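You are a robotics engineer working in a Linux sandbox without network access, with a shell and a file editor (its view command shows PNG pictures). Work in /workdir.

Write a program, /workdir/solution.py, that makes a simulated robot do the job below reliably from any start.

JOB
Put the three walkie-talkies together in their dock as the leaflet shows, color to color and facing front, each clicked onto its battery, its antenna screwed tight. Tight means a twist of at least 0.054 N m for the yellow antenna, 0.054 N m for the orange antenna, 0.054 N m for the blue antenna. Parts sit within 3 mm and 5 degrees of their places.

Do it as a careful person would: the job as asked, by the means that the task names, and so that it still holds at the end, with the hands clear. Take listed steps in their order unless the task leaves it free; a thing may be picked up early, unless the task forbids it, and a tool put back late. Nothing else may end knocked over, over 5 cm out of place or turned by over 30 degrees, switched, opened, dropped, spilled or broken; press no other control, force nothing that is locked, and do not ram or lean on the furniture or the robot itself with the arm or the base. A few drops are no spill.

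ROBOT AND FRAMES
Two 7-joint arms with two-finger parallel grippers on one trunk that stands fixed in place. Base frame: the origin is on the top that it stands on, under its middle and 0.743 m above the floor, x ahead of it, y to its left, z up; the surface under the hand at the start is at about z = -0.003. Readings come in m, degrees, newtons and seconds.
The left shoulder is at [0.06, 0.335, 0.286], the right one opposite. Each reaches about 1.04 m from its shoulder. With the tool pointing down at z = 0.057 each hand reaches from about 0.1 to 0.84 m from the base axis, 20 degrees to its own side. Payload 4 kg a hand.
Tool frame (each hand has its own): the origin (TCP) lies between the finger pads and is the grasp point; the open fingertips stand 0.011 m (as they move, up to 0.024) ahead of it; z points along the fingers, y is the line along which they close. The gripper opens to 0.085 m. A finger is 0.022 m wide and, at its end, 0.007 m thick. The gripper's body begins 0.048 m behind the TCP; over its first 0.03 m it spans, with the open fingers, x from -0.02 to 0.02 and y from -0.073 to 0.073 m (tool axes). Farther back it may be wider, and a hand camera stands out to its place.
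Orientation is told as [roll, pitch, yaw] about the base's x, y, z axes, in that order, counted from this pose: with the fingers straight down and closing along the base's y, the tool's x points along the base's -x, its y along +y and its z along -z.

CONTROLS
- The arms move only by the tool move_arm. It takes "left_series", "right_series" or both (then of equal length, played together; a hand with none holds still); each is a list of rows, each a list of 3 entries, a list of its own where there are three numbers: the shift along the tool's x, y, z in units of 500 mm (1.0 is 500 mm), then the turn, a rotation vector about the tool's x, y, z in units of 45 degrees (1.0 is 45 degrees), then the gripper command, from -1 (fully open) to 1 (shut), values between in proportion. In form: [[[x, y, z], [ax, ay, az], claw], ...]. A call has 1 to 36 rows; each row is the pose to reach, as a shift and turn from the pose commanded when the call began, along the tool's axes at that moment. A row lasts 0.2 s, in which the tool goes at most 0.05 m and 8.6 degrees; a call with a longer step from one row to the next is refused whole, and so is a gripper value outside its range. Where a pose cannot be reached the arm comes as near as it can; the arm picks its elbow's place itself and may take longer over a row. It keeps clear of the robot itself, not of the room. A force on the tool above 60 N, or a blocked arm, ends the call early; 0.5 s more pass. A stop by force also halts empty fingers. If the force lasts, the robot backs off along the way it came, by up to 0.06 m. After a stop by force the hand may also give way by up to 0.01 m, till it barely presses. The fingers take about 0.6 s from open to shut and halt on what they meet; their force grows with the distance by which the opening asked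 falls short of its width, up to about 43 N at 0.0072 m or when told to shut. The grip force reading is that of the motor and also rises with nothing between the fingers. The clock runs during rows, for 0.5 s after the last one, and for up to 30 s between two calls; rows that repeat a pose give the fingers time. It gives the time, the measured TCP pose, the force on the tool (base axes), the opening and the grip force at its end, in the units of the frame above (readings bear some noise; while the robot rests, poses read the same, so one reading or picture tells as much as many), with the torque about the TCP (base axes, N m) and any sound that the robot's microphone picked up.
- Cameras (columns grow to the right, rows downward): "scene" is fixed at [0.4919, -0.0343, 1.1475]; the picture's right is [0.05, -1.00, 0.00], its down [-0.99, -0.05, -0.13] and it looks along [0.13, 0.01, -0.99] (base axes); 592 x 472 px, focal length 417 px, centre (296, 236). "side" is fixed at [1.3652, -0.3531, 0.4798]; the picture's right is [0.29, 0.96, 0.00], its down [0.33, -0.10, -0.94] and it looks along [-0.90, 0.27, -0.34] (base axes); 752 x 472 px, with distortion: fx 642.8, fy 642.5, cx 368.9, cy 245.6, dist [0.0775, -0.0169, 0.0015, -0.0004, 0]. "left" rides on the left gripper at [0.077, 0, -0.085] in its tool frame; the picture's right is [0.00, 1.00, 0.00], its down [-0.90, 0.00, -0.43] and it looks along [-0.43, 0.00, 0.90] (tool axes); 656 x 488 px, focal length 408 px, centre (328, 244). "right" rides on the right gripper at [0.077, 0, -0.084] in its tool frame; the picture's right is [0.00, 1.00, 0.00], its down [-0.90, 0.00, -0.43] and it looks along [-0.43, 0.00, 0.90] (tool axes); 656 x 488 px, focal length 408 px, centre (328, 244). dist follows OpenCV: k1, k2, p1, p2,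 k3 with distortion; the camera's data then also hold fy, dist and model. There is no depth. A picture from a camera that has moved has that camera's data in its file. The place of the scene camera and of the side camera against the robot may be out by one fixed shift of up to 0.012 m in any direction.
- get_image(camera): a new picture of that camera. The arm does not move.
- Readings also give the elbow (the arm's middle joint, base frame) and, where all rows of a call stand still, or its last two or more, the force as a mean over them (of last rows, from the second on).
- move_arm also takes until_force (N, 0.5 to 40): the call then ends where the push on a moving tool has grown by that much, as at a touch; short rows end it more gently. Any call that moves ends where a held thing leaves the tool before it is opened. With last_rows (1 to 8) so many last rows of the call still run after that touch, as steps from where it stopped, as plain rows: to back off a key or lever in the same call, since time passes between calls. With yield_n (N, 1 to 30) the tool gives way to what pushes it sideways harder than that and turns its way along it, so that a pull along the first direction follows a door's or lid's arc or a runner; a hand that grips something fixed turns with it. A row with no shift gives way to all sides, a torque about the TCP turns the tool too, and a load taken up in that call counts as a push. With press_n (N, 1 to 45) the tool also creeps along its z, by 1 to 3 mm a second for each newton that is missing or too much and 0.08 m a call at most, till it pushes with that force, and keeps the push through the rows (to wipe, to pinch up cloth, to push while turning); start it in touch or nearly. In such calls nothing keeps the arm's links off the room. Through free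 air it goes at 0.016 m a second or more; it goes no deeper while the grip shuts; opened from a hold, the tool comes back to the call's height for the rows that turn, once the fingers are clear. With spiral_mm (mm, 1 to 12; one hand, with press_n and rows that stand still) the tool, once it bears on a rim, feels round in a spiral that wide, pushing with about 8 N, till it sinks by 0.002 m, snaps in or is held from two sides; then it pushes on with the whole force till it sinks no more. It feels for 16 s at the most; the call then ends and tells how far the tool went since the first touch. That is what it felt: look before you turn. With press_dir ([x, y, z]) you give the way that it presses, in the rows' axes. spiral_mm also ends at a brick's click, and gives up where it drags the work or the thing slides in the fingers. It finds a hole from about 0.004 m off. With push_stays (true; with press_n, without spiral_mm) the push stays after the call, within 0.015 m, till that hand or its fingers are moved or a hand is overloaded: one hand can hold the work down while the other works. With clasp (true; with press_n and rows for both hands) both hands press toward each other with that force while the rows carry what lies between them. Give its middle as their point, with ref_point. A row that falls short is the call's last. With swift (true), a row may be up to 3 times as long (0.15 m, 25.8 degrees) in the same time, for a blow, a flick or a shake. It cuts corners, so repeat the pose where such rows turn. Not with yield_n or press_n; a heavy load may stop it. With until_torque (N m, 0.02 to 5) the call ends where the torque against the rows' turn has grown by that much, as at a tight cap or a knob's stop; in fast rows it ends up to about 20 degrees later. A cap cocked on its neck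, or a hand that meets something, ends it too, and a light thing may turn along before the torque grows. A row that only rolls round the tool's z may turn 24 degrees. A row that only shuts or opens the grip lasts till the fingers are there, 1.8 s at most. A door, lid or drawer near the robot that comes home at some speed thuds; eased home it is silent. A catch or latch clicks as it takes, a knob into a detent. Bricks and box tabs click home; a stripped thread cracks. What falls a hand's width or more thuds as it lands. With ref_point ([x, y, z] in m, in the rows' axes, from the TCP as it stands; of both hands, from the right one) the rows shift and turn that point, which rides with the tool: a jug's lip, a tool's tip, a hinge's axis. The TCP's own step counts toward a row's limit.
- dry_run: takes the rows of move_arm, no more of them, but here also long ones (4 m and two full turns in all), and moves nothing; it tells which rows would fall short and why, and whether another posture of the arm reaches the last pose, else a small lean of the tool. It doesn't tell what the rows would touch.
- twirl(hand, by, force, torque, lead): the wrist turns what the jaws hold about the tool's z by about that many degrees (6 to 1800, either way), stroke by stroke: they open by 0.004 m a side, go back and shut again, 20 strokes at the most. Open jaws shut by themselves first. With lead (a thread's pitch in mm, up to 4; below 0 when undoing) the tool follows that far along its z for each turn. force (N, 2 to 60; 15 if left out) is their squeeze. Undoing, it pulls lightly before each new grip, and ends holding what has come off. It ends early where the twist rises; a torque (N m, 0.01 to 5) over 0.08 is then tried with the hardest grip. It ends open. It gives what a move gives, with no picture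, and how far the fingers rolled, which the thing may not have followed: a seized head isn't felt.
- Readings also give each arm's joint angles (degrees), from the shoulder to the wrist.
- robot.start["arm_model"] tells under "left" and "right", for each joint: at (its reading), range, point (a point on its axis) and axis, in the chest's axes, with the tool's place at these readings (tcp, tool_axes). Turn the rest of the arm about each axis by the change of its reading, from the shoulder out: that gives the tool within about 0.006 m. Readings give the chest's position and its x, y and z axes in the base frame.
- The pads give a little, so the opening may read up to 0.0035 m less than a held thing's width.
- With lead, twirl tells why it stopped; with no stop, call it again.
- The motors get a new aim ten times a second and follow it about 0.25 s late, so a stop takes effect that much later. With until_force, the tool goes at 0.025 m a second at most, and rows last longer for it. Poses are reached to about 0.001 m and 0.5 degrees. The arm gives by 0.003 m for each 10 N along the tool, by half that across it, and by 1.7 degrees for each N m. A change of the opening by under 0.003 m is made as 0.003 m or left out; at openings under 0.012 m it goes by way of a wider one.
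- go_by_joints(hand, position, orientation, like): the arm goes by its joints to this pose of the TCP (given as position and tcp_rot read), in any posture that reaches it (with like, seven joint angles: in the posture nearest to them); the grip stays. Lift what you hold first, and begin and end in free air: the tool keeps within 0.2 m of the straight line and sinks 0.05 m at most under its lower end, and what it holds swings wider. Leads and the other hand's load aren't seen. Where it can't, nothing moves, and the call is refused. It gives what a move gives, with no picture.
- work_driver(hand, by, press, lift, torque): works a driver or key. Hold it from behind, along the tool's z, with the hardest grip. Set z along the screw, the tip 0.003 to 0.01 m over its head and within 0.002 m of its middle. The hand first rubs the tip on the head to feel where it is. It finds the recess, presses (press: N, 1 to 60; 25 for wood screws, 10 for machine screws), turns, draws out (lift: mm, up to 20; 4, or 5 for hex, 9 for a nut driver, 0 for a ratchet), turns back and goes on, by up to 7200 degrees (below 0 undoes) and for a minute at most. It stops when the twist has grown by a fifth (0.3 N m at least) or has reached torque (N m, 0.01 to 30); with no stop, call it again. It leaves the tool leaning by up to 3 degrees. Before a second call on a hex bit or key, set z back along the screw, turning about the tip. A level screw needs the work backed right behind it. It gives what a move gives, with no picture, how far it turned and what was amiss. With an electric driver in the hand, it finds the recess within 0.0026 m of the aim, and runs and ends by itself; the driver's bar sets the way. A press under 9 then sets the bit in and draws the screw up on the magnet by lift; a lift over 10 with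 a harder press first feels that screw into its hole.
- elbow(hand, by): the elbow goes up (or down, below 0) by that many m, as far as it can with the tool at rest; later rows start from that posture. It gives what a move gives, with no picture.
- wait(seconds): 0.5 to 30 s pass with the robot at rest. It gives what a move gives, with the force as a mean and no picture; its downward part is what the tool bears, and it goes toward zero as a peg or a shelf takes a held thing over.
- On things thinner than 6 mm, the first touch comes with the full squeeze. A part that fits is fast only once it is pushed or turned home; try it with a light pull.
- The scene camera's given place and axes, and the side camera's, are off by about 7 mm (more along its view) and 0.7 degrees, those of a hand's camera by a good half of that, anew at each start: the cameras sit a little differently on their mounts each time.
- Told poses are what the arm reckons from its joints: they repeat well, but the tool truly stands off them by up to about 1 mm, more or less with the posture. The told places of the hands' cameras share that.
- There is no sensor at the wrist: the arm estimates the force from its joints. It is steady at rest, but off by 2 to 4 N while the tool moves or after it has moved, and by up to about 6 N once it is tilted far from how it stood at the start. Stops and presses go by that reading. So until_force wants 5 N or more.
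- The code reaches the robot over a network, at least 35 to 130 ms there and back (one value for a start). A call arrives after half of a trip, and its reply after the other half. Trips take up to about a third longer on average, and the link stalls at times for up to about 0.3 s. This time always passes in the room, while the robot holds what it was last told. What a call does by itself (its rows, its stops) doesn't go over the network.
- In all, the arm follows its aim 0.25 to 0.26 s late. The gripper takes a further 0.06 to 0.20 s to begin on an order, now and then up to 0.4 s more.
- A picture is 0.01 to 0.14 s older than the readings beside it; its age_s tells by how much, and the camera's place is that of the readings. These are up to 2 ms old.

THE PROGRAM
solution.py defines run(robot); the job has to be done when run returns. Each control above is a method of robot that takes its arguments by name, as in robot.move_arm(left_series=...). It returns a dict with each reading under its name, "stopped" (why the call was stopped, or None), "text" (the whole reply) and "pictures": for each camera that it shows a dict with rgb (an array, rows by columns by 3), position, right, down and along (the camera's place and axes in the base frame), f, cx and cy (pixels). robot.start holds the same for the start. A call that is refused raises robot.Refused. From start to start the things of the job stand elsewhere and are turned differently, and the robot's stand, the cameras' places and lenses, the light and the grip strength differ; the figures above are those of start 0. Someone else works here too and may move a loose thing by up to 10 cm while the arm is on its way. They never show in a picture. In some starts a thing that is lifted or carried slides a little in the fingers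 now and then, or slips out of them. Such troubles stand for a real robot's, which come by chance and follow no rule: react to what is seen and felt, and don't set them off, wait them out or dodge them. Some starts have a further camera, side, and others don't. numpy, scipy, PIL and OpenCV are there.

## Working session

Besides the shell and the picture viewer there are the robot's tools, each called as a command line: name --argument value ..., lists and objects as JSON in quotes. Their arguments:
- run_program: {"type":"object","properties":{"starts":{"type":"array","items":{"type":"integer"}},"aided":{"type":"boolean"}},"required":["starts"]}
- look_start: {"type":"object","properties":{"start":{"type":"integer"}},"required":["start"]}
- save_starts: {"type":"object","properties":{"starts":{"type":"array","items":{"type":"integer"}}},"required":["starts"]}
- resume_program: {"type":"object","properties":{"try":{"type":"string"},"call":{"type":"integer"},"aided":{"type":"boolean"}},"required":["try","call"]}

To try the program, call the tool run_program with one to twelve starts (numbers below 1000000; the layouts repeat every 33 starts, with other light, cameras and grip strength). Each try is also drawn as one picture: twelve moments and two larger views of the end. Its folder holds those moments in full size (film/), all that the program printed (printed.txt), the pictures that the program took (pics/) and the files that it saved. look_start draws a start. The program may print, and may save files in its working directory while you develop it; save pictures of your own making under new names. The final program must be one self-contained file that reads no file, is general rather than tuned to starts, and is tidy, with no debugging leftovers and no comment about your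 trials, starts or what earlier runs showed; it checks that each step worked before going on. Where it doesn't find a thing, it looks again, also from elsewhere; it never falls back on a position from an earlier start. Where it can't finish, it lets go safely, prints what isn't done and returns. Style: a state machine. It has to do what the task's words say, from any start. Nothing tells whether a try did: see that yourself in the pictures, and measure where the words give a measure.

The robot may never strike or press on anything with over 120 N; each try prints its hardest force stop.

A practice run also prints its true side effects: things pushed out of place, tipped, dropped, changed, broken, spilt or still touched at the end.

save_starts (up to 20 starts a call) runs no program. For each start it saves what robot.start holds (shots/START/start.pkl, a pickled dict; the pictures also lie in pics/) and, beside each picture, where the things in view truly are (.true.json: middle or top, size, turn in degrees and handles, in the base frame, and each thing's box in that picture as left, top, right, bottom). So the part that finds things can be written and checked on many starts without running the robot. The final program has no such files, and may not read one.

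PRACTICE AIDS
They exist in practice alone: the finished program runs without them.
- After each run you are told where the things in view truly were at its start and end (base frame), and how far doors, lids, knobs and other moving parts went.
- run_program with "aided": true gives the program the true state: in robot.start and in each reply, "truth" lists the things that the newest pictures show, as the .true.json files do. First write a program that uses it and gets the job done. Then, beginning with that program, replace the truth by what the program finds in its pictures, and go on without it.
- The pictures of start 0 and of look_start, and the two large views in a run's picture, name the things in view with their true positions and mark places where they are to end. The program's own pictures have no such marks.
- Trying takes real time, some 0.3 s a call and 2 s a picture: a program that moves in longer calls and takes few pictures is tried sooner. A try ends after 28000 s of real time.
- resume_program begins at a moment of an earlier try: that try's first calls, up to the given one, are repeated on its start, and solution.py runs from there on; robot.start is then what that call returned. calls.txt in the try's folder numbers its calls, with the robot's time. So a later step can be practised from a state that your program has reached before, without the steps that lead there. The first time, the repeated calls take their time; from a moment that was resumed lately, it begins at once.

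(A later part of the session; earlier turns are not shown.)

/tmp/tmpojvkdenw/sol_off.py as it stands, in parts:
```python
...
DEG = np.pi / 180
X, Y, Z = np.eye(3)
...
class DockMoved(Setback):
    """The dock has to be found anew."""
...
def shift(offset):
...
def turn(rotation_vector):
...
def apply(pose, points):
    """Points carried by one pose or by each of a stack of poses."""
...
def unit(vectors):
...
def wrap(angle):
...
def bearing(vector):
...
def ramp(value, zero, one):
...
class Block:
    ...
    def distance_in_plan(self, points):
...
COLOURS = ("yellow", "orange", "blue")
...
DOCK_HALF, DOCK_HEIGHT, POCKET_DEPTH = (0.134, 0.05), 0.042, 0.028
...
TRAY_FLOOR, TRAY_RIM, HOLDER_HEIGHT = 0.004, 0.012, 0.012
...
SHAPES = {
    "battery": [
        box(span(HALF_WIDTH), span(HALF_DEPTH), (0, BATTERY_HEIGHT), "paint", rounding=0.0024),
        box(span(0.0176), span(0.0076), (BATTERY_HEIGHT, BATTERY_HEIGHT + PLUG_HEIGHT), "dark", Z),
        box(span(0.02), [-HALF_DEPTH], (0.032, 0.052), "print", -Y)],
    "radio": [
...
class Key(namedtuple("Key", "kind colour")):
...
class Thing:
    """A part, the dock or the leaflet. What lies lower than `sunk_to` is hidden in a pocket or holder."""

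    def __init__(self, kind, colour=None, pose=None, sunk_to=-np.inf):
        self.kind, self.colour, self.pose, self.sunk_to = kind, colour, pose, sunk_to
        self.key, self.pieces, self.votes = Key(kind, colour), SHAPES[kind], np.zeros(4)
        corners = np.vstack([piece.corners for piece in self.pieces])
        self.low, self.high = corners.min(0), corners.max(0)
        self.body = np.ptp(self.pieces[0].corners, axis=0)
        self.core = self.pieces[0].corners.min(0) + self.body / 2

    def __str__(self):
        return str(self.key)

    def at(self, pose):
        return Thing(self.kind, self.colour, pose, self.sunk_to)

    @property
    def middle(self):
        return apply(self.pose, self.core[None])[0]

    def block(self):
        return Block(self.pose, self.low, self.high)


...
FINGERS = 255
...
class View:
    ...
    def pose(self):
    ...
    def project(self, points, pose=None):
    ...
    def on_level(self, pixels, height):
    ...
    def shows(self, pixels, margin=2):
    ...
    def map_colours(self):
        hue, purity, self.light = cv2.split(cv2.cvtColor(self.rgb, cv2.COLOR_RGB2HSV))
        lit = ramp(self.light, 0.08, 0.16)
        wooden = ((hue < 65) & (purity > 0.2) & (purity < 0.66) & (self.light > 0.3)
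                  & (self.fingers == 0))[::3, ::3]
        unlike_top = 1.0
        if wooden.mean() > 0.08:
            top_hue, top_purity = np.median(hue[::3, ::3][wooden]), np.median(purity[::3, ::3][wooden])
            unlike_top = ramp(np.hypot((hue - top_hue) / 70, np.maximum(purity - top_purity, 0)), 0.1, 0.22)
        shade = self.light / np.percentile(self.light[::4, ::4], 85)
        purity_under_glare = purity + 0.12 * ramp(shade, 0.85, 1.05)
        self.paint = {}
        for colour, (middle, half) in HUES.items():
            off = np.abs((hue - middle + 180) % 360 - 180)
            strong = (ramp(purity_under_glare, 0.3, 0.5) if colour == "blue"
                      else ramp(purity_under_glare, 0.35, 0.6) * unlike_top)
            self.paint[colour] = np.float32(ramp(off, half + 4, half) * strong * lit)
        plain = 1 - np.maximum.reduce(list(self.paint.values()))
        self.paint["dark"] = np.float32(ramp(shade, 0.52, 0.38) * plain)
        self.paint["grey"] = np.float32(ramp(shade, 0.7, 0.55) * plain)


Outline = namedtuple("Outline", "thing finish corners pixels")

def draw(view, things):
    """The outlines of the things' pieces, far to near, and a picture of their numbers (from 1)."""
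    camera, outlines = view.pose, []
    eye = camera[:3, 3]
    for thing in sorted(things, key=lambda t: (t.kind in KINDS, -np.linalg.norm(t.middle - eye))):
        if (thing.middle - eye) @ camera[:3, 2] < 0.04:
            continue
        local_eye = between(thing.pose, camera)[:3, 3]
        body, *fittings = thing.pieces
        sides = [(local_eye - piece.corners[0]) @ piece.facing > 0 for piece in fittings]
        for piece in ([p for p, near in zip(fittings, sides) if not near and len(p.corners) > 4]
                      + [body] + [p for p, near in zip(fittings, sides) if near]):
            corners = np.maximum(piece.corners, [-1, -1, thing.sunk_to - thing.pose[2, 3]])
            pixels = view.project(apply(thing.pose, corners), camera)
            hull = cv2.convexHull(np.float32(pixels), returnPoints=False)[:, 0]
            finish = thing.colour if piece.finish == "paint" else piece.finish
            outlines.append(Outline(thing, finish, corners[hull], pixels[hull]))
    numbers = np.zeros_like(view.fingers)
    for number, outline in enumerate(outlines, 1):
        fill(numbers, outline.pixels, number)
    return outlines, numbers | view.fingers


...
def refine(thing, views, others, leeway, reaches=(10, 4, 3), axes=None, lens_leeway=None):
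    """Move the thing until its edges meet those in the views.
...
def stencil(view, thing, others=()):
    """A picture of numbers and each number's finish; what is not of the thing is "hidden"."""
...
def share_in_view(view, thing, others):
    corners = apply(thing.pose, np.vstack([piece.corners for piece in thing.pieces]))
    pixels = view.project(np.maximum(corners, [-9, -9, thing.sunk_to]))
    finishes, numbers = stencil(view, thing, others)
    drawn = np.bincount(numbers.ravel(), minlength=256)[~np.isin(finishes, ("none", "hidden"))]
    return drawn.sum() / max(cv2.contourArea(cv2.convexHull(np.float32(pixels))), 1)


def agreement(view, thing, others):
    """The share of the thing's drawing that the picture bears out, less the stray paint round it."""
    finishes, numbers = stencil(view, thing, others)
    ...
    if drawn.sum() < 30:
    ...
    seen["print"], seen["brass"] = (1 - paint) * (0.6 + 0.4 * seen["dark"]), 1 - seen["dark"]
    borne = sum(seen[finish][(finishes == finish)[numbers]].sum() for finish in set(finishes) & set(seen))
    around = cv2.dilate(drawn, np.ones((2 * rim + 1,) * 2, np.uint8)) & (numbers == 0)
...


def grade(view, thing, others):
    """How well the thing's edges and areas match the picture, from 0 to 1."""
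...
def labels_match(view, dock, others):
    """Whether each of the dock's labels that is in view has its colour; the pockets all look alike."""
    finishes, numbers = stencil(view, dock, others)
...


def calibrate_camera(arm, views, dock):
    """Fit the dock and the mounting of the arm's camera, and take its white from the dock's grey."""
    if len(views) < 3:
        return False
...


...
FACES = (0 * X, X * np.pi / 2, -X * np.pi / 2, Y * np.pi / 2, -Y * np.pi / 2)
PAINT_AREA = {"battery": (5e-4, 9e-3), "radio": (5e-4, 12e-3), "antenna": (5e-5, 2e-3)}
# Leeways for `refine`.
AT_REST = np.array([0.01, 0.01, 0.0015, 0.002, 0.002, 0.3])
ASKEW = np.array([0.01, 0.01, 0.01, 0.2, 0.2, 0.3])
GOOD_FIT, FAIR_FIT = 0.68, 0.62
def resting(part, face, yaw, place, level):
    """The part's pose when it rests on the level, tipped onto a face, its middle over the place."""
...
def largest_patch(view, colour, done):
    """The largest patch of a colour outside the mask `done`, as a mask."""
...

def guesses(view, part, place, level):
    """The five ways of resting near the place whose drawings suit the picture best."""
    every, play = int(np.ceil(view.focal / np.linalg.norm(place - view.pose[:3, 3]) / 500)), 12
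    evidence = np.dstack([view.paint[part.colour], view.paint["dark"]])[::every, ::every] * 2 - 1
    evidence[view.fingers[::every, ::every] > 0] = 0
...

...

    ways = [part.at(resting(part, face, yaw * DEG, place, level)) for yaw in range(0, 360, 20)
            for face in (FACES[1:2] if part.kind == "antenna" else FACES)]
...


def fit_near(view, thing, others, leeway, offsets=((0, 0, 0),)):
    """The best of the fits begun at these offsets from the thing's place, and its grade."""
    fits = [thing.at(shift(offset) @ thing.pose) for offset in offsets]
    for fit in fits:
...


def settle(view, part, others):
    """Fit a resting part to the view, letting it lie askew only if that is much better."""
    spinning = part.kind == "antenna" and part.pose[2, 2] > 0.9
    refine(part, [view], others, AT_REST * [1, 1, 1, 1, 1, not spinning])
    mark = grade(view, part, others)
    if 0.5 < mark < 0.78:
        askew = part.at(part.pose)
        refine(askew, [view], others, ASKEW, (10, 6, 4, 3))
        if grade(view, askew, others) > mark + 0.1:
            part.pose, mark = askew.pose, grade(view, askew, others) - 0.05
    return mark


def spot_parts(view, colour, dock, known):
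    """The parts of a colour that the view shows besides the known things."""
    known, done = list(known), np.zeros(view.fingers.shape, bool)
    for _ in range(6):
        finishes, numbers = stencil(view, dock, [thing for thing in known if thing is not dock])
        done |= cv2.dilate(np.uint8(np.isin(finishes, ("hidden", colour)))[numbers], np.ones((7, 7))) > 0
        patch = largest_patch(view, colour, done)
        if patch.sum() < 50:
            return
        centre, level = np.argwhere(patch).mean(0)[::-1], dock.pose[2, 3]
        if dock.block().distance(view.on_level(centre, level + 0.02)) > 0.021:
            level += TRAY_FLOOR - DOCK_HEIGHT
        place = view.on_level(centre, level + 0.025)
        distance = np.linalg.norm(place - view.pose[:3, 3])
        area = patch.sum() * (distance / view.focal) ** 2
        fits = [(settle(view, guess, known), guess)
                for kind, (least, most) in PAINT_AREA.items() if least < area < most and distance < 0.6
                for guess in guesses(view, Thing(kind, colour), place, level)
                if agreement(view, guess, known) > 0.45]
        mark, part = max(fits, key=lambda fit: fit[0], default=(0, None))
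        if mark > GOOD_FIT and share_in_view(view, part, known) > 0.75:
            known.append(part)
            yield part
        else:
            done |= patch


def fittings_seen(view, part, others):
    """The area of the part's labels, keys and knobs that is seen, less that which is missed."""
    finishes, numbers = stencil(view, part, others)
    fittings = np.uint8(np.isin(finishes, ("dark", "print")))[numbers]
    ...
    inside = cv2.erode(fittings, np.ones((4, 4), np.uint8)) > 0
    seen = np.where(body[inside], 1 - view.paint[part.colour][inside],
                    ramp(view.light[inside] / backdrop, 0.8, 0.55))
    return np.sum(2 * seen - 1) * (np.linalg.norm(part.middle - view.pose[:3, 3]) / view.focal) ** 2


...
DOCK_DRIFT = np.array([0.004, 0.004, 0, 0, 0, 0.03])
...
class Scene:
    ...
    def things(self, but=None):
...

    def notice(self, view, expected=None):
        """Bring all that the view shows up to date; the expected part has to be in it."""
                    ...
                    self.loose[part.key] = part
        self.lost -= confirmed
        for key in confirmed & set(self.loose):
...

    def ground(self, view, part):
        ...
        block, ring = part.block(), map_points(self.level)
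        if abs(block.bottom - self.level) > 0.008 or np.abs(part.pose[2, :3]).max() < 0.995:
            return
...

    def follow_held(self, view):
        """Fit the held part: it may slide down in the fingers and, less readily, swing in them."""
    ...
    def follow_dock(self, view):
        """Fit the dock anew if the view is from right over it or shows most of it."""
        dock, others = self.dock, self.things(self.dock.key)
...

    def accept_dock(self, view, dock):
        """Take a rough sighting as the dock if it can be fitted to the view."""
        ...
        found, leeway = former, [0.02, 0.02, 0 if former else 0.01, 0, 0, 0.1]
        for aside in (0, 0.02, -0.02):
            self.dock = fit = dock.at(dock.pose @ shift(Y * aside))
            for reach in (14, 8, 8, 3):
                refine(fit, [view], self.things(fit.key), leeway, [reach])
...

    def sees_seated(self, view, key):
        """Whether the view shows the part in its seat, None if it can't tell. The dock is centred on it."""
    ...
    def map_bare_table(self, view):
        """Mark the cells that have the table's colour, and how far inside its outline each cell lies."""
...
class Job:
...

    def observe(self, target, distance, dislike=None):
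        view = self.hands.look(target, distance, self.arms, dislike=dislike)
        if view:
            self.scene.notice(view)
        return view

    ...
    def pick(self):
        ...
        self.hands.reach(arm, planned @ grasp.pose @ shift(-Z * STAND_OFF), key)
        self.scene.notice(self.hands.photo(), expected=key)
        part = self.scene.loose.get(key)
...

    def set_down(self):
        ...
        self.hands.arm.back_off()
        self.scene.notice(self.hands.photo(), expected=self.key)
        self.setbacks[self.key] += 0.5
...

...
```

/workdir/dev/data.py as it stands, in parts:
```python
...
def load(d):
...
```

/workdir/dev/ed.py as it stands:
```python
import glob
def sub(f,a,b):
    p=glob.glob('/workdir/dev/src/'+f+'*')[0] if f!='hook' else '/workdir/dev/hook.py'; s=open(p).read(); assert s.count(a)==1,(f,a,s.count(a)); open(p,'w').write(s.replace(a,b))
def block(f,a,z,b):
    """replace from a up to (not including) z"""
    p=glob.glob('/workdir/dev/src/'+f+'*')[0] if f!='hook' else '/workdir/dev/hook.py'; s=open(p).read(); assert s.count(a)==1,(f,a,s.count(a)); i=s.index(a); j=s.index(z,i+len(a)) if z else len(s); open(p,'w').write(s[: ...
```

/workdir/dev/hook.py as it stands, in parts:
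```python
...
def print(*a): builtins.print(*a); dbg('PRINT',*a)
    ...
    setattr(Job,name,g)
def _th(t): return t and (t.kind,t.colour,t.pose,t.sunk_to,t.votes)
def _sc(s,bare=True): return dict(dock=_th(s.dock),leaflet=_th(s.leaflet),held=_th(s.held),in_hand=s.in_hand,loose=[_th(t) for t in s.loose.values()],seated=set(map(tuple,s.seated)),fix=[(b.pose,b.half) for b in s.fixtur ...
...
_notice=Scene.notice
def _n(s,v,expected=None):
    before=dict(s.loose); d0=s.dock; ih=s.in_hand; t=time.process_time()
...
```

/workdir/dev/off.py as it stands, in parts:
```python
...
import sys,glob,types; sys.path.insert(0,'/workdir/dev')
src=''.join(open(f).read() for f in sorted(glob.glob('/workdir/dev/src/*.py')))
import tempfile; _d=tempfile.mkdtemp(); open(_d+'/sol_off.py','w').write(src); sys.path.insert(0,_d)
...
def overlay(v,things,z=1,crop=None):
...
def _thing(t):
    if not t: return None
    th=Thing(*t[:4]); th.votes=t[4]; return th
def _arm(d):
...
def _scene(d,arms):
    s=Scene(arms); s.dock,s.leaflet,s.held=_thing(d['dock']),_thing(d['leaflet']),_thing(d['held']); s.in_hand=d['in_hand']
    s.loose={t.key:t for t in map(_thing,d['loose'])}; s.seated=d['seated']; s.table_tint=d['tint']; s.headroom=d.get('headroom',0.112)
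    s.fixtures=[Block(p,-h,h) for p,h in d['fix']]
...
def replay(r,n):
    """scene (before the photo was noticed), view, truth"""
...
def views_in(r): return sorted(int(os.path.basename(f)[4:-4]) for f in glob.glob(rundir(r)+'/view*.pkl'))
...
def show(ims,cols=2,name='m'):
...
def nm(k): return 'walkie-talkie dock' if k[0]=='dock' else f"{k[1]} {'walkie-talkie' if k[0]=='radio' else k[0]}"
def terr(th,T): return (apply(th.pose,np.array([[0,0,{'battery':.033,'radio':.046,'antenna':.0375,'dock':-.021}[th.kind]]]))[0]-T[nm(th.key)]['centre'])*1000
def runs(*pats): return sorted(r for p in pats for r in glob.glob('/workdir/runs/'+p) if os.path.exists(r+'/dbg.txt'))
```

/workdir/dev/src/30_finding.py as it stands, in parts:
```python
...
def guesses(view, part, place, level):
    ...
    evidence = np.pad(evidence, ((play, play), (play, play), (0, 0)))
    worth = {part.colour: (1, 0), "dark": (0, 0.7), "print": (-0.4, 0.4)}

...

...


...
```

```bash
cd /workdir && cat > /tmp/e3.py <<'E'
from ed import *
sub('20','''def draw(view, things):''','''def unsunk(thing, corners):
    """The corners of what is left of a piece when the part that is sunk out of sight is cut off."""
    heights = apply(thing.pose, corners)[:, 2] - thing.sunk_to
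    high = heights >= 0
    if high.all() or not high.any():
        return corners
    shares = heights[high, None] / (heights[high, None] - heights[~high])
    cuts = corners[high, None] + shares[..., None] * (corners[~high] - corners[high, None])
    return np.vstack([corners[high], *cuts])


def draw(view, things):''')
sub('20','''            corners = np.maximum(piece.corners, [-1, -1, thing.sunk_to - thing.pose[2, 3]])
''','''            corners = unsunk(thing, piece.corners)
''')
sub('20','''    corners = apply(thing.pose, np.vstack([piece.corners for piece in thing.pieces]))
    pixels = view.project(np.maximum(corners, [-9, -9, thing.sunk_to]))
''','''    corners = np.vstack([unsunk(thing, piece.corners) for piece in thing.pieces])
    pixels = view.project(apply(thing.pose, corners))
''')
sub('10','''    def block(self):''','''    @property
    def leans(self):
        return np.abs(self.pose[2, :3]).max() < np.cos(6 * DEG)

    def block(self):''')
sub('50',''' or np.abs(part.pose[2, :3]).max() < 0.995:''',''' or part.leans:''')
sub('30','''PAINT_AREA = {''','''# Turns that leave it leaning on something.
LEANS = [turn(Z * way * DEG)[:3, 0] * lean * DEG for lean in (22, 45, 68, 110) for way in range(0, 360, 45)]
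PAINT_AREA = {''')
block('30','''def guesses(view, part, place, level):''','''    evidence = np.dstack''','''def ways_to_rest(part, place, level, faces):
    """The part on each of the faces at every yaw; an antenna lies, stands or is stuck in its holder."""
    yaws = np.arange(0, 360, 20) * DEG
    if part.kind != "antenna":
        return [part.at(resting(part, face, yaw, place, level)) for face in faces for yaw in yaws]
    tipped = [face for face in faces if unit(face)[0] > 0.9]
    return ([part.at(resting(part, face, yaw, place, level)) for face in tipped for yaw in yaws]
            + [Thing(*part.key, shift([*place[:2], level]), level + sunk) for sunk in (0, HOLDER_HEIGHT)])


def likeliest(view, ways, count):
    """The ways of resting whose drawings suit the picture best, each slid to where it does."""
    part, play = ways[0], 12
    every = int(np.ceil(view.focal / np.linalg.norm(part.middle - view.pose[:3, 3]) / 500))
''')
block('30','''    ways = [part.at(resting(part, face, yaw * DEG, place, level))''','''

def fit_near''','''    return sorted(ways, key=slide)[-count:]
''')
block('30','''def settle(view, part, others):''','''

def fittings_seen''','''def settle(view, part, others):
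    """Fit a resting part to the view; one that lay level is let lean only if that is much better."""
    spinning = part.kind == "antenna" and part.pose[2, 2] > 0.9
    refine(part, [view], others, ASKEW if part.leans else AT_REST * [1, 1, 1, 1, 1, not spinning])
    mark = grade(view, part, others)
    if 0.5 < mark < 0.78:
        askew = part.at(part.pose)
        refine(askew, [view], others, ASKEW, (10, 6, 4, 3))
        if grade(view, askew, others) > mark + 0.1:
            part.pose, mark = askew.pose, grade(view, askew, others)
    return mark - 0.05 * part.leans


def explain(view, patch, colour, dock, wanted):
    """Parts that the patch of colour might be; only the wanted one is tried leaning, too."""
    centre, top = np.argwhere(patch).mean(0)[::-1], dock.pose[2, 3]
    on_dock = dock.block().distance(view.on_level(centre, top + 0.02)) < 0.021
    level = top if on_dock else top - DOCK_HEIGHT + TRAY_FLOOR
    place = view.on_level(centre, level + 0.025)
    distance = np.linalg.norm(place - view.pose[:3, 3])
    for kind, (least, most) in PAINT_AREA.items():
        if least < patch.sum() * (distance / view.focal) ** 2 < most and distance < 0.6:
            yield from likeliest(view, ways_to_rest(Thing(kind, colour), place, level, FACES), 5)
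            if wanted == (kind, colour):
                part = Thing(kind, colour, sunk_to=top if on_dock else -np.inf)
                yield from likeliest(view, ways_to_rest(part, place, level - 0.02 * on_dock, LEANS), 12)


def spot_parts(view, colour, dock, known, wanted):
    """The parts of a colour that the view shows besides the known things, with their grades."""
    known, done = list(known), np.zeros(view.fingers.shape, bool)
    for _ in range(6):
        finishes, numbers = stencil(view, dock, [thing for thing in known if thing is not dock])
        done |= cv2.dilate(np.uint8(np.isin(finishes, ("hidden", colour)))[numbers], np.ones((7, 7))) > 0
        patch = largest_patch(view, colour, done)
        if patch.sum() < 50:
            return
        fits = [(settle(view, guess, known), guess) for guess in explain(view, patch, colour, dock, wanted)
                if agreement(view, guess, known) > 0.45]
        mark, part = max(fits, key=lambda fit: fit[0], default=(0, None))
        if mark > GOOD_FIT and share_in_view(view, part, known) > 0.75:
            known.append(part)
            yield part, mark
        else:
            done |= patch
''')
E
dev/py /tmp/e3.py
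cat > /tmp/tt.py <<'E'
from off import *
import time
D=pickle.load(open('/tmp/tum.pkl','rb')); rng=np.random.default_rng(1)
by=defaultdict(list)
for r,n,name in D: by[r,name].append(n)
items=list(by.items())[int(sys.argv[1])::2]
for (r,name),N in items:
    col,kind=name.split(); key=Key('radio' if 'walk' in kind else kind,col); out=[]; t0=time.time()
    for n in rng.permutation(N):
        if len(out)>=8: break
        s,v,T=replay(r,n); c=np.array(T[name]['centre'])
        if not v.shows(v.project(c),60) or s.held or np.linalg.norm(c-v.pose[:3,3])>.42: continue
        s.loose={k:p for k,p in s.loose.items() if k!=key and np.linalg.norm(terr(p,T))<15}; s.seated.discard(key)
        try: s.follow_dock(v)
        except DockMoved: pass
        f=[(p,m) for p,m in spot_parts(v,col,s.dock,s.things(),key) if np.linalg.norm(p.middle-c)<.05]
        out.append('%d:'%n+(' '.join('%s %.2f e%.0f t%.0f y%.0f'%(p.kind[0],m,np.linalg.norm(terr(p,T)),np.arccos(p.pose[2,2])/DEG-T[name]['tilt'],wrap(bearing(p.pose[:3,0])-T[name]['yaw']*DEG)/DEG) for p,m in f) or '-'))
    print(r[-12:],name,'%.0fs'%(time.time()-t0),' | '.join(out),flush=True)
E
dev/py /tmp/tt.py 0 > /tmp/a.txt 2>&1 & dev/py /tmp/tt.py 1 > /tmp/b.txt 2>&1; wait; cat /tmp/a.txt /tmp/b.txt
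```

```text
025_start168 orange battery 6s 345:- | 470:b 0.87 e3 t-1 y179 | 410:b 0.86 e3 t-0 y-179 | 316:- | 332:-
026_start183 yellow battery 18s 320:- | 145:b 0.71 e23 t49 y147 | 429:a 0.80 e281 t45 y-3 a 0.75 e331 t45 y79 b 0.71 e18 t45 y58 | 249:b 0.84 e27 t47 y1 a 0.70 e316 t46 y-143 | 169:b 0.70 e15 t23 y-1 | 285:- | 311:- | 222:-
026_start187 blue battery 13s 198:b 0.89 e0 t-0 y-0 | 780:b 0.87 e4 t10 y-176 | 135:b 0.88 e3 t-2 y-179 | 803:b 0.83 e5 t-1 y2 | 765:b 0.83 e1 t-0 y1 | 783:b 0.84 e1 t0 y1 | 759:b 0.88 e4 t10 y-176 | 809:b 0.80 e5 t-1 y-0
026_start188 blue antenna 6s 502:a 0.87 e12 t-3 y-166 | 493:a 0.83 e11 t-4 y-160 a 0.83 e11 t-4 y-160 a 0.73 e12 t0 y-175 | 499:a 0.84 e4 t20 y-175 | 487:a 0.80 e3 t19 y-158 | 490:a 0.85 e7 t-3 y-170 | 496:a 0.80 e3 t17 y-163
026_start198 orange battery 12s 77:- | 94:b 0.87 e1 t-1 y0 | 106:b 0.88 e4 t-1 y0 | 88:b 0.87 e2 t-1 y0 | 85:b 0.87 e3 t-0 y1 | 100:b 0.86 e1 t-0 y0 | 91:b 0.88 e1 t1 y1 | 97:b 0.85 e3 t-0 y1
026_start182 blue walkie-talkie 6s 315:r 0.75 e4 t8 y22 | 321:r 0.90 e11 t0 y4 | 324:r 0.90 e11 t0 y3
026_start184 yellow battery 33s 391:a 0.74 e259 t40 y-4 a 0.72 e311 t40 y70 a 0.72 e304 t40 y90 a 0.71 e311 t40 y77 | 124:a 0.76 e297 t40 y90 a 0.77 e297 t40 y91 a 0.69 e294 t40 y75 | 461:- | 473:- | 470:a 0.77 e327 t40 y107 a 0.76 e328 t40 y109 | 133:b 0.86 e6 t-0 y0 | 464:- | 95:a 0.77 e298 t40 y91 a 0.78 e298 t40 y95 a 0.70 e295 t40 y74
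026_start188 yellow battery 17s 142:b 0.90 e1 t3 y0 | 197:b 0.90 e1 t-0 y-0 | 147:b 0.90 e1 t1 y1 | 174:b 0.88 e2 t-1 y-0 | 192:b 0.88 e2 t-0 y-0 | 165:b 0.83 e6 t66 y180 | 189:- | 153:b 0.89 e1 t3 y1
026_start193 yellow battery 3s 99:b 0.83 e32 t37 y91 b 0.89 e2 t9 y0
```

```bash
cd /workdir && cat > /tmp/v2.py <<'E'
from off import *
ims=[];im2=[]
for r,n,name in [('026_start183',133,'yellow battery'),('026_start183',145,'yellow battery'),('026_start183',249,'yellow battery'),('026_start184',95,'yellow battery'),('026_start184',124,'yellow battery')]:
    s,v,T=replay(r,n); key=Key('battery','yellow'); c=np.array(T[name]['centre'])
    s.loose={k:p for k,p in s.loose.items() if k!=key and np.linalg.norm(terr(p,T))<15}; s.follow_dock(v)
    best=[]
    for sg in (1,-1):
        P=shift(c)@turn(Z*T[name]['yaw']*DEG)@turn(Y*sg*T[name]['tilt']*DEG)@shift(-Z*.033)
        p=Thing(*key,P,s.dock.pose[2,3]); best.append((settle(v,p,s.things()),agreement(v,p,s.things()),p))
    m,a,p=max(best,key=lambda b:b[0]); print(n,m,a,terr(p,T))
    ims.append(overlay(v,[p],1,(c,130)))
    v.rgb=np.dstack([v.paint['yellow'],v.paint['yellow'],v.paint['dark']]); im2.append(overlay(v,[],1,(c,130)))
show(ims+im2,5)
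E
dev/py /tmp/v2.py
```

```text
133 0.8341494580028807 0.8474106276822871 [0.76 0.56 0.09]
145 0.8016490633909055 0.7990563288993079 [1.06 1.17 1.05]
249 0.8902492609026241 0.9424839830970556 [0.64 0.91 1.38]
95 0.7629160473422573 0.7689236205629355 [-0.69  0.11 -1.41]
124 0.7316268804426913 0.6947617492354656 [ 1.32 -0.06  1.13]
```

View /workdir/dev/m.png

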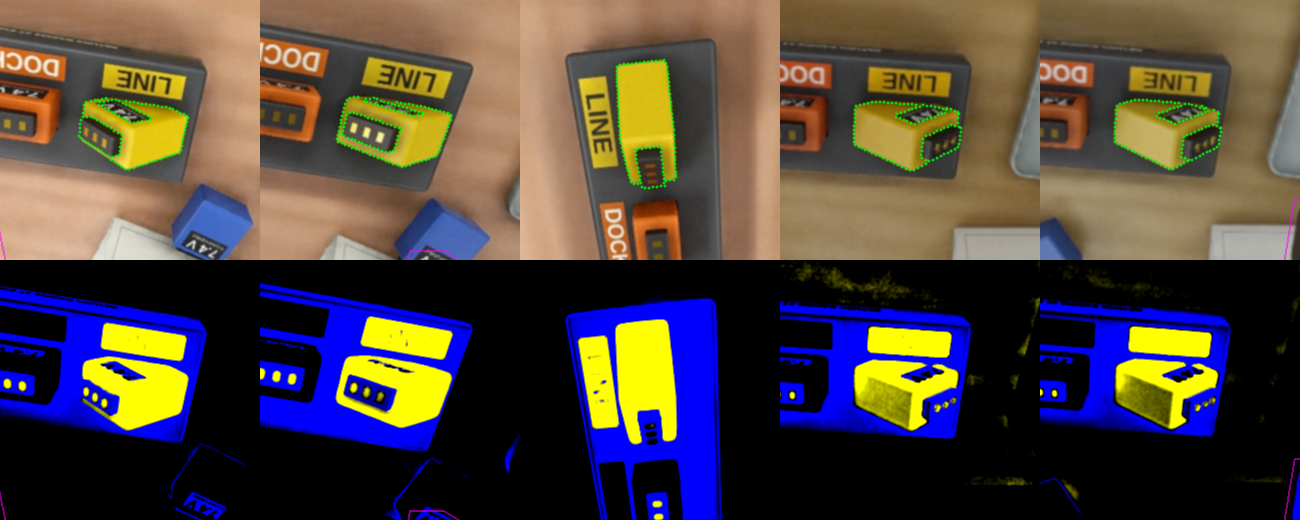

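```bash
cd /workdir && cat > /tmp/e4.py <<'E'
from ed import *
block('30','''def likeliest(view, ways, count):''','''    worth = {''','''def likeliest(view, evidence, ways, count):
    """The ways of resting whose drawings suit the evidence best, each slid to where it does."""
    part, play = ways[0], 12
    every = int(np.ceil(view.focal / np.linalg.norm(part.middle - view.pose[:3, 3]) / 500))
    evidence = np.pad(evidence[::every, ::every], ((play, play), (play, play), (0, 0)))
''')
block('30','''def explain(view, patch, colour, dock, wanted):''','''    centre, top''','''def guesses(view, patch, evidence, colour, dock, wanted):
    """Parts that the patch of colour might be; only the wanted one is tried leaning, too."""
''')
sub('30','''likeliest(view, ways_to_rest(Thing(kind, colour), place, level, FACES), 5)''','''likeliest(view, evidence, ways_to_rest(Thing(kind, colour), place, level, FACES), 5)''')
sub('30','''                yield from likeliest(view, ways_to_rest(part, place, level - 0.02 * on_dock, LEANS), 12)
''','''                ways = ways_to_rest(part, place, level - 0.02 * on_dock, LEANS)
                yield from likeliest(view, evidence, ways, 12)
''')
sub('30','''        fits = [(settle(view, guess, known), guess) for guess in explain(view, patch, colour, dock, wanted)
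                if agreement(view, guess, known) > 0.45]
''','''        evidence = np.dstack([view.paint[colour], view.paint["dark"]]) * 2 - 1
        evidence[np.dstack([done, numbers > 0]) & ((evidence > 0) | (numbers == FINGERS)[..., None])] = 0
        fits = [(settle(view, guess, known), guess)
                for guess in guesses(view, patch, evidence, colour, dock, wanted)
                if agreement(view, guess, known) > 0.45]
''')
E
dev/py /tmp/e4.py; dev/py /tmp/tt.py 0 > /tmp/a.txt 2>&1 & dev/py /tmp/tt.py 1 > /tmp/b.txt 2>&1; wait; cat /tmp/a.txt /tmp/b.txt
```

```text
025_start168 orange battery 6s 345:- | 470:b 0.87 e3 t-1 y179 | 410:b 0.86 e3 t-0 y-179 | 316:- | 332:-
026_start183 yellow battery 16s 320:b 0.85 e2 t-1 y-179 | 145:b 0.83 e2 t0 y-180 | 429:a 0.82 e305 t45 y167 | 249:b 0.89 e2 t-0 y1 | 169:b 0.71 e42 t67 y169 a 0.69 e276 t46 y-88 | 285:b 0.85 e2 t1 y1 | 311:- | 222:-
026_start187 blue battery 14s 198:b 0.89 e1 t-0 y-0 | 780:b 0.87 e4 t10 y-176 | 135:b 0.88 e3 t-2 y-179 | 803:b 0.83 e5 t-1 y2 | 765:b 0.83 e2 t0 y1 | 783:b 0.84 e1 t-0 y1 | 759:b 0.88 e4 t10 y-176 | 809:b 0.80 e5 t-1 y-0
026_start188 blue antenna 6s 502:a 0.80 e4 t19 y-172 | 493:a 0.83 e11 t-4 y-160 | 499:a 0.84 e4 t20 y-175 | 487:a 0.82 e22 t-29 y-59 | 490:a 0.80 e2 t17 y-162 | 496:a 0.76 e43 t63 y8
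026_start198 orange battery 12s 77:- | 94:b 0.87 e1 t-1 y0 | 106:b 0.88 e4 t-1 y0 | 88:b 0.87 e2 t-1 y0 | 85:b 0.87 e3 t-0 y1 | 100:b 0.86 e1 t-0 y0 | 91:b 0.88 e1 t1 y1 | 97:b 0.85 e3 t-0 y1
026_start182 blue walkie-talkie 5s 315:r 0.75 e4 t8 y22 | 321:r 0.90 e11 t0 y4 | 324:r 0.90 e11 t0 y3
026_start184 yellow battery 17s 391:b 0.84 e3 t2 y0 | 124:b 0.73 e2 t-0 y-1 | 461:b 0.83 e3 t0 y12 | 473:b 0.85 e2 t-1 y-0 | 470:- | 133:b 0.86 e6 t-0 y0 | 464:- | 95:b 0.78 e1 t0 y-1
026_start188 yellow battery 18s 142:b 0.90 e1 t3 y0 | 197:b 0.90 e1 t-0 y-0 | 147:b 0.90 e1 t1 y1 | 174:b 0.88 e2 t-1 y-0 | 192:b 0.88 e2 t-0 y-0 | 165:b 0.88 e2 t-0 y-0 | 189:- | 153:b 0.89 e1 t3 y1
026_start193 yellow battery 2s 99:b 0.89 e2 t11 y1
```

```bash
cd /workdir && cat > /tmp/e5.py <<'E'
from ed import *
sub('30','''        evidence[np.dstack([done, numbers > 0]) & ((evidence > 0) | (numbers == FINGERS)[..., None])] = 0
''','''        evidence = np.minimum(evidence, np.dstack([~done, numbers == 0])) * (view.fingers == 0)[..., None]
''')
block('30','''    """Whether each of the dock's labels''','''

def calibrate_camera''','''    """Whether the dock's labels, if any are in view, bear its place out; the pockets all look alike."""
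    finishes, numbers = stencil(view, dock, others)
    labels = [view.paint[colour][(finishes == colour)[numbers]] for colour in COLOURS]
    return max((label.mean() for label in labels if len(label) > 150), default=1) > 0.2
''')
E
dev/py /tmp/e5.py; cat > /tmp/v2.py <<'E'
from off import *
ims=[];im2=[]
name='yellow walkie-talkie'
for n in (287,293,311,320,403):
    s,v,T=replay('026_start181',n); key=Key('radio','yellow'); c=np.array(T[name]['centre'])
    ims.append(overlay(v,[],1,(c,130)))
    q=v.project(c).astype(int); print(n,cv2.cvtColor(v.rgb,cv2.COLOR_RGB2HSV)[[q[1],q[1],q[1]-90],[q[0],q[0]-100,q[0]]].round(2).tolist())
    v.rgb=np.dstack([v.paint['yellow'],v.paint['yellow'],v.paint['dark']]); im2.append(overlay(v,[],1,(c,130)))
show(ims+im2,5)
E
dev/py /tmp/v2.py | sed 's/\([0-9]\.[0-9][0-9]\)[0-9]*/\1/g'; grep -h " leaflet " runs/02[3-6]*/dbg.txt | awk '{print $NF}' | cut -c1-5 | tr '\n' ' '
```

```text
287 [[49.52, 0.60, 0.80], [47.02, 0.34, 0.81], [46.06, 0.38, 0.68]]
293 [[49.20, 0.55, 0.87], [47.63, 0.33, 0.82], [47.79, 0.36, 0.89]]
311 [[49.16, 0.55, 0.85], [45.91, 0.33, 0.80], [47.88, 0.36, 0.86]]
320 [[48.38, 0.62, 0.76], [47.59, 0.30, 0.83], [48.77, 0.15, 0.89]]
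403 [[48.79, 0.57, 0.82], [47.90, 0.30, 0.86], [65.88, 0.12, 0.92]]
0.074 0.069 0.018 0.050 0.035 0.007 0.064 0.042 0.036 0.006 0.080 0.031 0.015 0.026 0.019 0.069 0.041 0.002 inf inf 0.021 0.000 0.052 0.000 0.053 0.001 0.019 0.009 0.008 0.006 0.056 0.025 0.015 0.032 0.008 0.006 0.045 0.066 0.058 0.006 0.006 0.004 0.021 0.081 0.065 0.006 0.013 0.033 0.004 0.054 0.018 0.000 
```

View /workdir/dev/m.png

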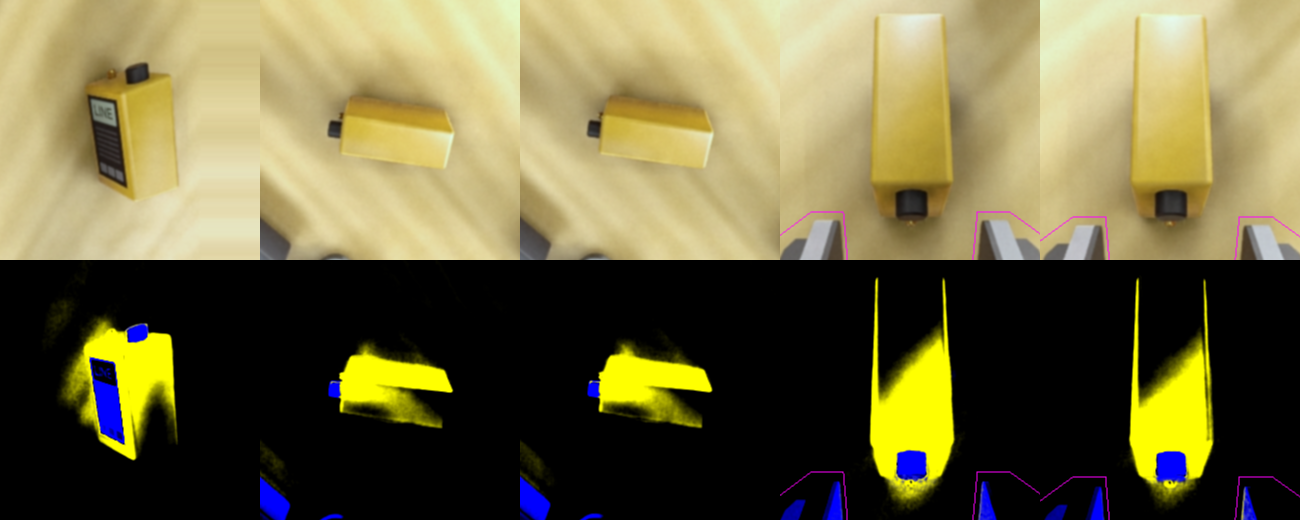

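```bash
cd /workdir && cat > /tmp/e6.py <<'E'
from ed import *
sub('20','''        self.paint["grey"] = np.float32(ramp(shade, 0.7, 0.55) * plain)
''','''        self.paint["grey"] = np.float32(ramp(shade, 0.7, 0.55) * plain)
        self.paint["glare"] = np.float32(ramp(shade, 0.8, 0.95) * plain)
''')
sub('20','''    borne = sum(''','''    amid_paint = np.uint8(paint > 0.7) & drawn
    if amid_paint.any():
        cv2.fillConvexPoly(amid_paint, cv2.convexHull(cv2.findNonZero(amid_paint)), 1)
        seen[thing.colour] = paint + 0.8 * seen["glare"] * amid_paint
    borne = sum(''')
sub('30','''    seen = np.where(body[inside], 1 - view.paint[part.colour][inside],
''','''    seen = np.where(body[inside], 1 - view.paint[part.colour][inside] - view.paint["glare"][inside] / 2,
''')
block('50','''    def notice(self, view, expected=None):''','''        self.lost -= confirmed''','''    def notice(self, view, wanted=None):
        """Bring all that the view shows up to date; the view is aimed at the wanted part."""
        if self.held:
            self.follow_held(view)
        dock_is_there = self.follow_dock(view)
        self.map_bare_table(view)
        self.follow_parts(view, wanted)
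        # A part that has fallen onto the dock hides it until that part is known.
        if not (dock_is_there or self.follow_dock(view)):
            raise DockMoved("the dock is not where it was")

    def follow_parts(self, view, wanted):
        """Fit the loose parts in view anew, forget those that are gone and add those that turn up."""
        confirmed = self.seated | {self.held and self.held.key}
        for key, part in list(self.loose.items()):
            if key == wanted or share_in_view(view, part, self.things(key)) > 0.75:
                if settle(view, part, self.things(key)) > FAIR_FIT:
                    confirmed.add(key)
                else:
                    del self.loose[key]
        for colour in COLOURS:
            for part in spot_parts(view, colour, self.dock, self.things(), wanted):
                if part.key not in confirmed and part.mark >= self.loose.get(part.key, part).mark:
                    confirmed.add(part.key)
                    self.loose[part.key] = part
''')
block('50','''        """Fit the dock anew if the view''','''    def accept_dock''','''        """Fit the dock anew if the view is from right over it or shows most of it; False if it is gone."""
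        dock, others = self.dock, self.things(self.dock.key)
        overhead = dock.block().distance_in_plan(view.arm.pose[:3, 3]) < 0.03
        if share_in_view(view, dock, others) < (0.1 if overhead else 0.7):
            return True
        offsets = np.outer((0, 0.009, -0.009, 0.02, -0.02), dock.pose[:3, 0])
        fit, mark = fit_near(view, dock, others, DOCK_DRIFT, offsets)
        if mark > GOOD_FIT and labels_match(view, fit, others):
            self.dock = fit
        return self.dock is fit or any(self.sees_seated(view, key) for key in self.seated)

''')
sub('50','''        for aside in (0, 0.02, -0.02):
            self.dock = fit = dock.at(dock.pose @ shift(Y * aside))
''','''        for pose in [dock.pose @ shift(Y * aside) for aside in (0, 0.02, -0.02)] + [(former or dock).pose]:
            self.dock = fit = dock.at(pose)
''')
sub('30','''    mark = grade(view, part, others)
    if 0.5 < mark < 0.78:''','''    mark = grade(view, part, others)
    if 0.5 < mark < 0.78:''')
sub('30','''    return mark - 0.05 * part.leans
''','''    mark -= 0.05 * part.leans
    part.mark = max(part.mark, mark)
    return mark
''')
sub('30','''besides the known things, with their grades."""''','''besides the known things."""''')
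sub('30','''            yield part, mark
''','''            yield part
''')
sub('10','''        self.key, self.pieces, self.votes = Key(kind, colour), SHAPES[kind], np.zeros(4)
''','''        self.key, self.pieces, self.votes, self.mark = Key(kind, colour), SHAPES[kind], np.zeros(4), 0.0
''')
sub('80','''    def observe(self, target, distance, dislike=None):''','''    def observe(self, target, distance, dislike=None):''')
sub('80','''            self.scene.notice(view)
        return view''','''            self.scene.notice(view, wanted=self.key)
        return view''')
sub('80','expected=key','wanted=key'); sub('80','expected=self.key','wanted=self.key')
s=open('/workdir/dev/hook.py').read().replace('expected','wanted').replace('t.sunk_to,t.votes)','t.sunk_to,t.votes,t.mark)'); open('/workdir/dev/hook.py','w').write(s)
s=open('/workdir/dev/off.py').read().replace("th.votes=t[4];","th.votes=t[4]; th.mark=t[5] if len(t)>5 else .8;").replace("'/workdir/dev/src/*.py'","__import__('os').environ.get('SRC','/workdir/dev/src')+'/*.py'").replace("s.seated=d['seated']","s.seated={Key(*k) for k in d['seated']}"); open('/workdir/dev/off.py','w').write(s)
E
dev/py /tmp/e6.py
cat > dev/reg.py <<'E'
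# regression of notice() on recorded views: SRC=... dev/py dev/reg.py out.pkl [count]
from off import *
rng=np.random.default_rng(0)
A=[(r,n) for r in runs('020*','021*','022*','024*','025*','026_start181','026_start195','026_start199','026_start200') for n in views_in(r)[13:] if 'start168' not in r and not r.endswith('start15')]
out=[]
for i in rng.permutation(len(A))[:int(sys.argv[2])]:
    r,n=A[i]
    for mode in ('track','fresh'):
        try: s,v,T=replay(r,n)
        except Exception: break
        if not T or s.table_tint is None or np.linalg.norm(terr(s.dock,T))>6: break
        before={k for k,p in s.loose.items() if nm(k) in T and np.linalg.norm(terr(p,T))<6}
        if mode=='fresh': s.loose={}
        moved=False
        try: s.notice(v)
        except DockMoved: moved=True
        res={}
        for k,p in s.loose.items():
            if nm(k) in T:
                t=T[nm(k)]; yaw=abs(wrap(bearing(p.pose[:3,0])-t['yaw']*DEG))/DEG if abs(p.pose[2,0])<.5 and k[0]!='antenna' else 0
                res[tuple(k)]=(np.linalg.norm(terr(p,T)),max(yaw,abs(np.arccos(np.clip(p.pose[2,2],-1,1))/DEG-t['tilt'])),(p.votes[0]-p.votes[1:].max())*1e6)
        out.append((r[-12:],n,mode,moved,{tuple(k) for k in before},res))
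pickle.dump(out,open(sys.argv[1],'wb'))
E
cat > dev/regsum.py <<'E'
import pickle,sys,numpy as np
for f in sys.argv[1:]:
    O=pickle.load(open(f,'rb')); print('==',f,len(O))
    for mode in('track','fresh'):
        L=[o for o in O if o[2]==mode]; E=[(o[0],o[1],k,*e) for o in L for k,e in o[5].items()]
        fp=[e for e in E if e[3]>12 and (mode=='fresh' or any(o[0]==e[0] and o[1]==e[1] and e[2] in o[4] for o in L))]
        lost=[(o[0],o[1],k) for o in L for k in o[4] if k not in o[5]] if mode=='track' else []
        flip=[e for e in E if e[3]<=12 and e[4]>20 and e[5]>70]
        good=[e for e in E if e[3]<=12]
        print(mode,'found',len(good),'sure',sum(e[5]>70 for e in good),'err>4',sum(e[3]>4 for e in good),'tilt4-20',sum(4<e[4]<=20 for e in good),'false',len(fp),'lost',len(lost),'sure-wrong',len(flip),'dockmoved',sum(o[3] for o in L))
        for name,X in(('fp',fp),('lost',lost),('flip',flip)):
            if X: print('  ',name,' '.join('%s/%d:%s%s'%(e[0][-12:].replace('_start','_').lstrip('s/'),e[1],e[2][1][0],e[2][0][0]) for e in X[:14]))
E
SRC=/workdir/dev/src_run025 dev/py dev/reg.py /tmp/old.pkl 450 & dev/py dev/reg.py /tmp/new.pkl 450; wait; python3 dev/regsum.py /tmp/old.pkl /tmp/new.pkl
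```

```text
== /tmp/old.pkl 822
track found 1749 sure 717 err>4 47 tilt4-20 10 false 2 lost 1 sure-wrong 0 dockmoved 0
   fp 025_204/99:ya 020_6/110:ya
   lost 022_115/86:yb
fresh found 332 sure 138 err>4 5 tilt4-20 0 false 7 lost 0 sure-wrong 0 dockmoved 0
   fp 025_204/99:ya 025_176/312:ya 021_22/118:ba 020_32/353:oa 021_23/292:ya 026_195/265:or 020_6/110:ya
== /tmp/new.pkl 822
track found 1753 sure 720 err>4 49 tilt4-20 10 false 0 lost 1 sure-wrong 0 dockmoved 0
   lost 022_115/86:yb
fresh found 339 sure 144 err>4 7 tilt4-20 2 false 8 lost 0 sure-wrong 1 dockmoved 0
   fp 025_176/312:ya 021_22/118:ba 020_32/353:oa 022_112/676:oa 022_112/549:oa 021_23/292:ya 020_22/318:ba 026_195/265:or
   flip 024_131/202:yr
```

```bash
cd /workdir && cat > /tmp/v2.py <<'E'
from off import *
ims=[]
for r,n,k in [('024_start131',202,('radio','yellow')),('025_start176',312,('antenna','yellow')),('021_start22',118,('antenna','blue')),('020_start32',353,('antenna','orange')),('022_start112',676,('antenna','orange')),('021_start23',292,('antenna','yellow')),('020_start22',318,('antenna','blue')),('026_start195',265,('radio','orange'))]:
    s,v,T=replay(r,n); s.loose={}; s.notice(v); p=s.loose[k]
    print(r,n,p,p.mark,terr(p,T),p.votes*1e6,p.pose[:3,2],T[nm(k)]['yaw'],T[nm(k)]['tilt'],bearing(p.pose[:3,0])/DEG)
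    ims.append(overlay(v,[p],1,(p.middle,130)))
show(ims,4)
E
dev/py /tmp/v2.py
```

```text
024_start131 202 yellow radio 0.7231360227748583 [-3.85 -1.81  0.88] [   44.78 -1106.19  -238.33 -1486.53] [0.05 0.   1.  ] 90.0 0 139.13528200227128
025_start176 312 yellow antenna 0.8489492922119998 [  2.12 -40.19 -30.25] [0. 0. 0. 0.] [ 0.1  -0.99  0.  ] 89.0 0 5.947068357169821
021_start22 118 blue antenna 0.9062470534485966 [ 45.27 -44.19 -30.32] [0. 0. 0. 0.] [ 0.71 -0.7   0.  ] 130.0 0 45.45183874087437
020_start32 353 orange antenna 0.8369026252983911 [-42.76 -14.09 -29.59] [0. 0. 0. 0.] [-0.92 -0.39 -0.  ] 15.0 0 -66.77293867787441
022_start112 676 orange antenna 0.7213336709104938 [-401.77  214.01    8.62] [0. 0. 0. 0.] [ 0.89 -0.45  0.  ] 136.0 0 63.3334082559525
021_start23 292 yellow antenna 0.8506367995228942 [ 36.59 -21.13 -30.73] [0. 0. 0. 0.] [ 0.88 -0.47 -0.  ] 137.0 0 62.245434661417455
020_start22 318 blue antenna 0.7113811039747673 [ -63.76  -57.46 -143.6 ] [0. 0. 0. 0.] [-0.71 -0.71 -0.  ] 159.0 9 -44.92884844386607
026_start195 265 orange radio 0.7719070456929162 [-54.95  -1.83 -72.8 ] [   72.02 -1790.36    -7.66 -1922.83] [ 0.03 -1.    0.03] 91.0 0 1.778757414486054
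```

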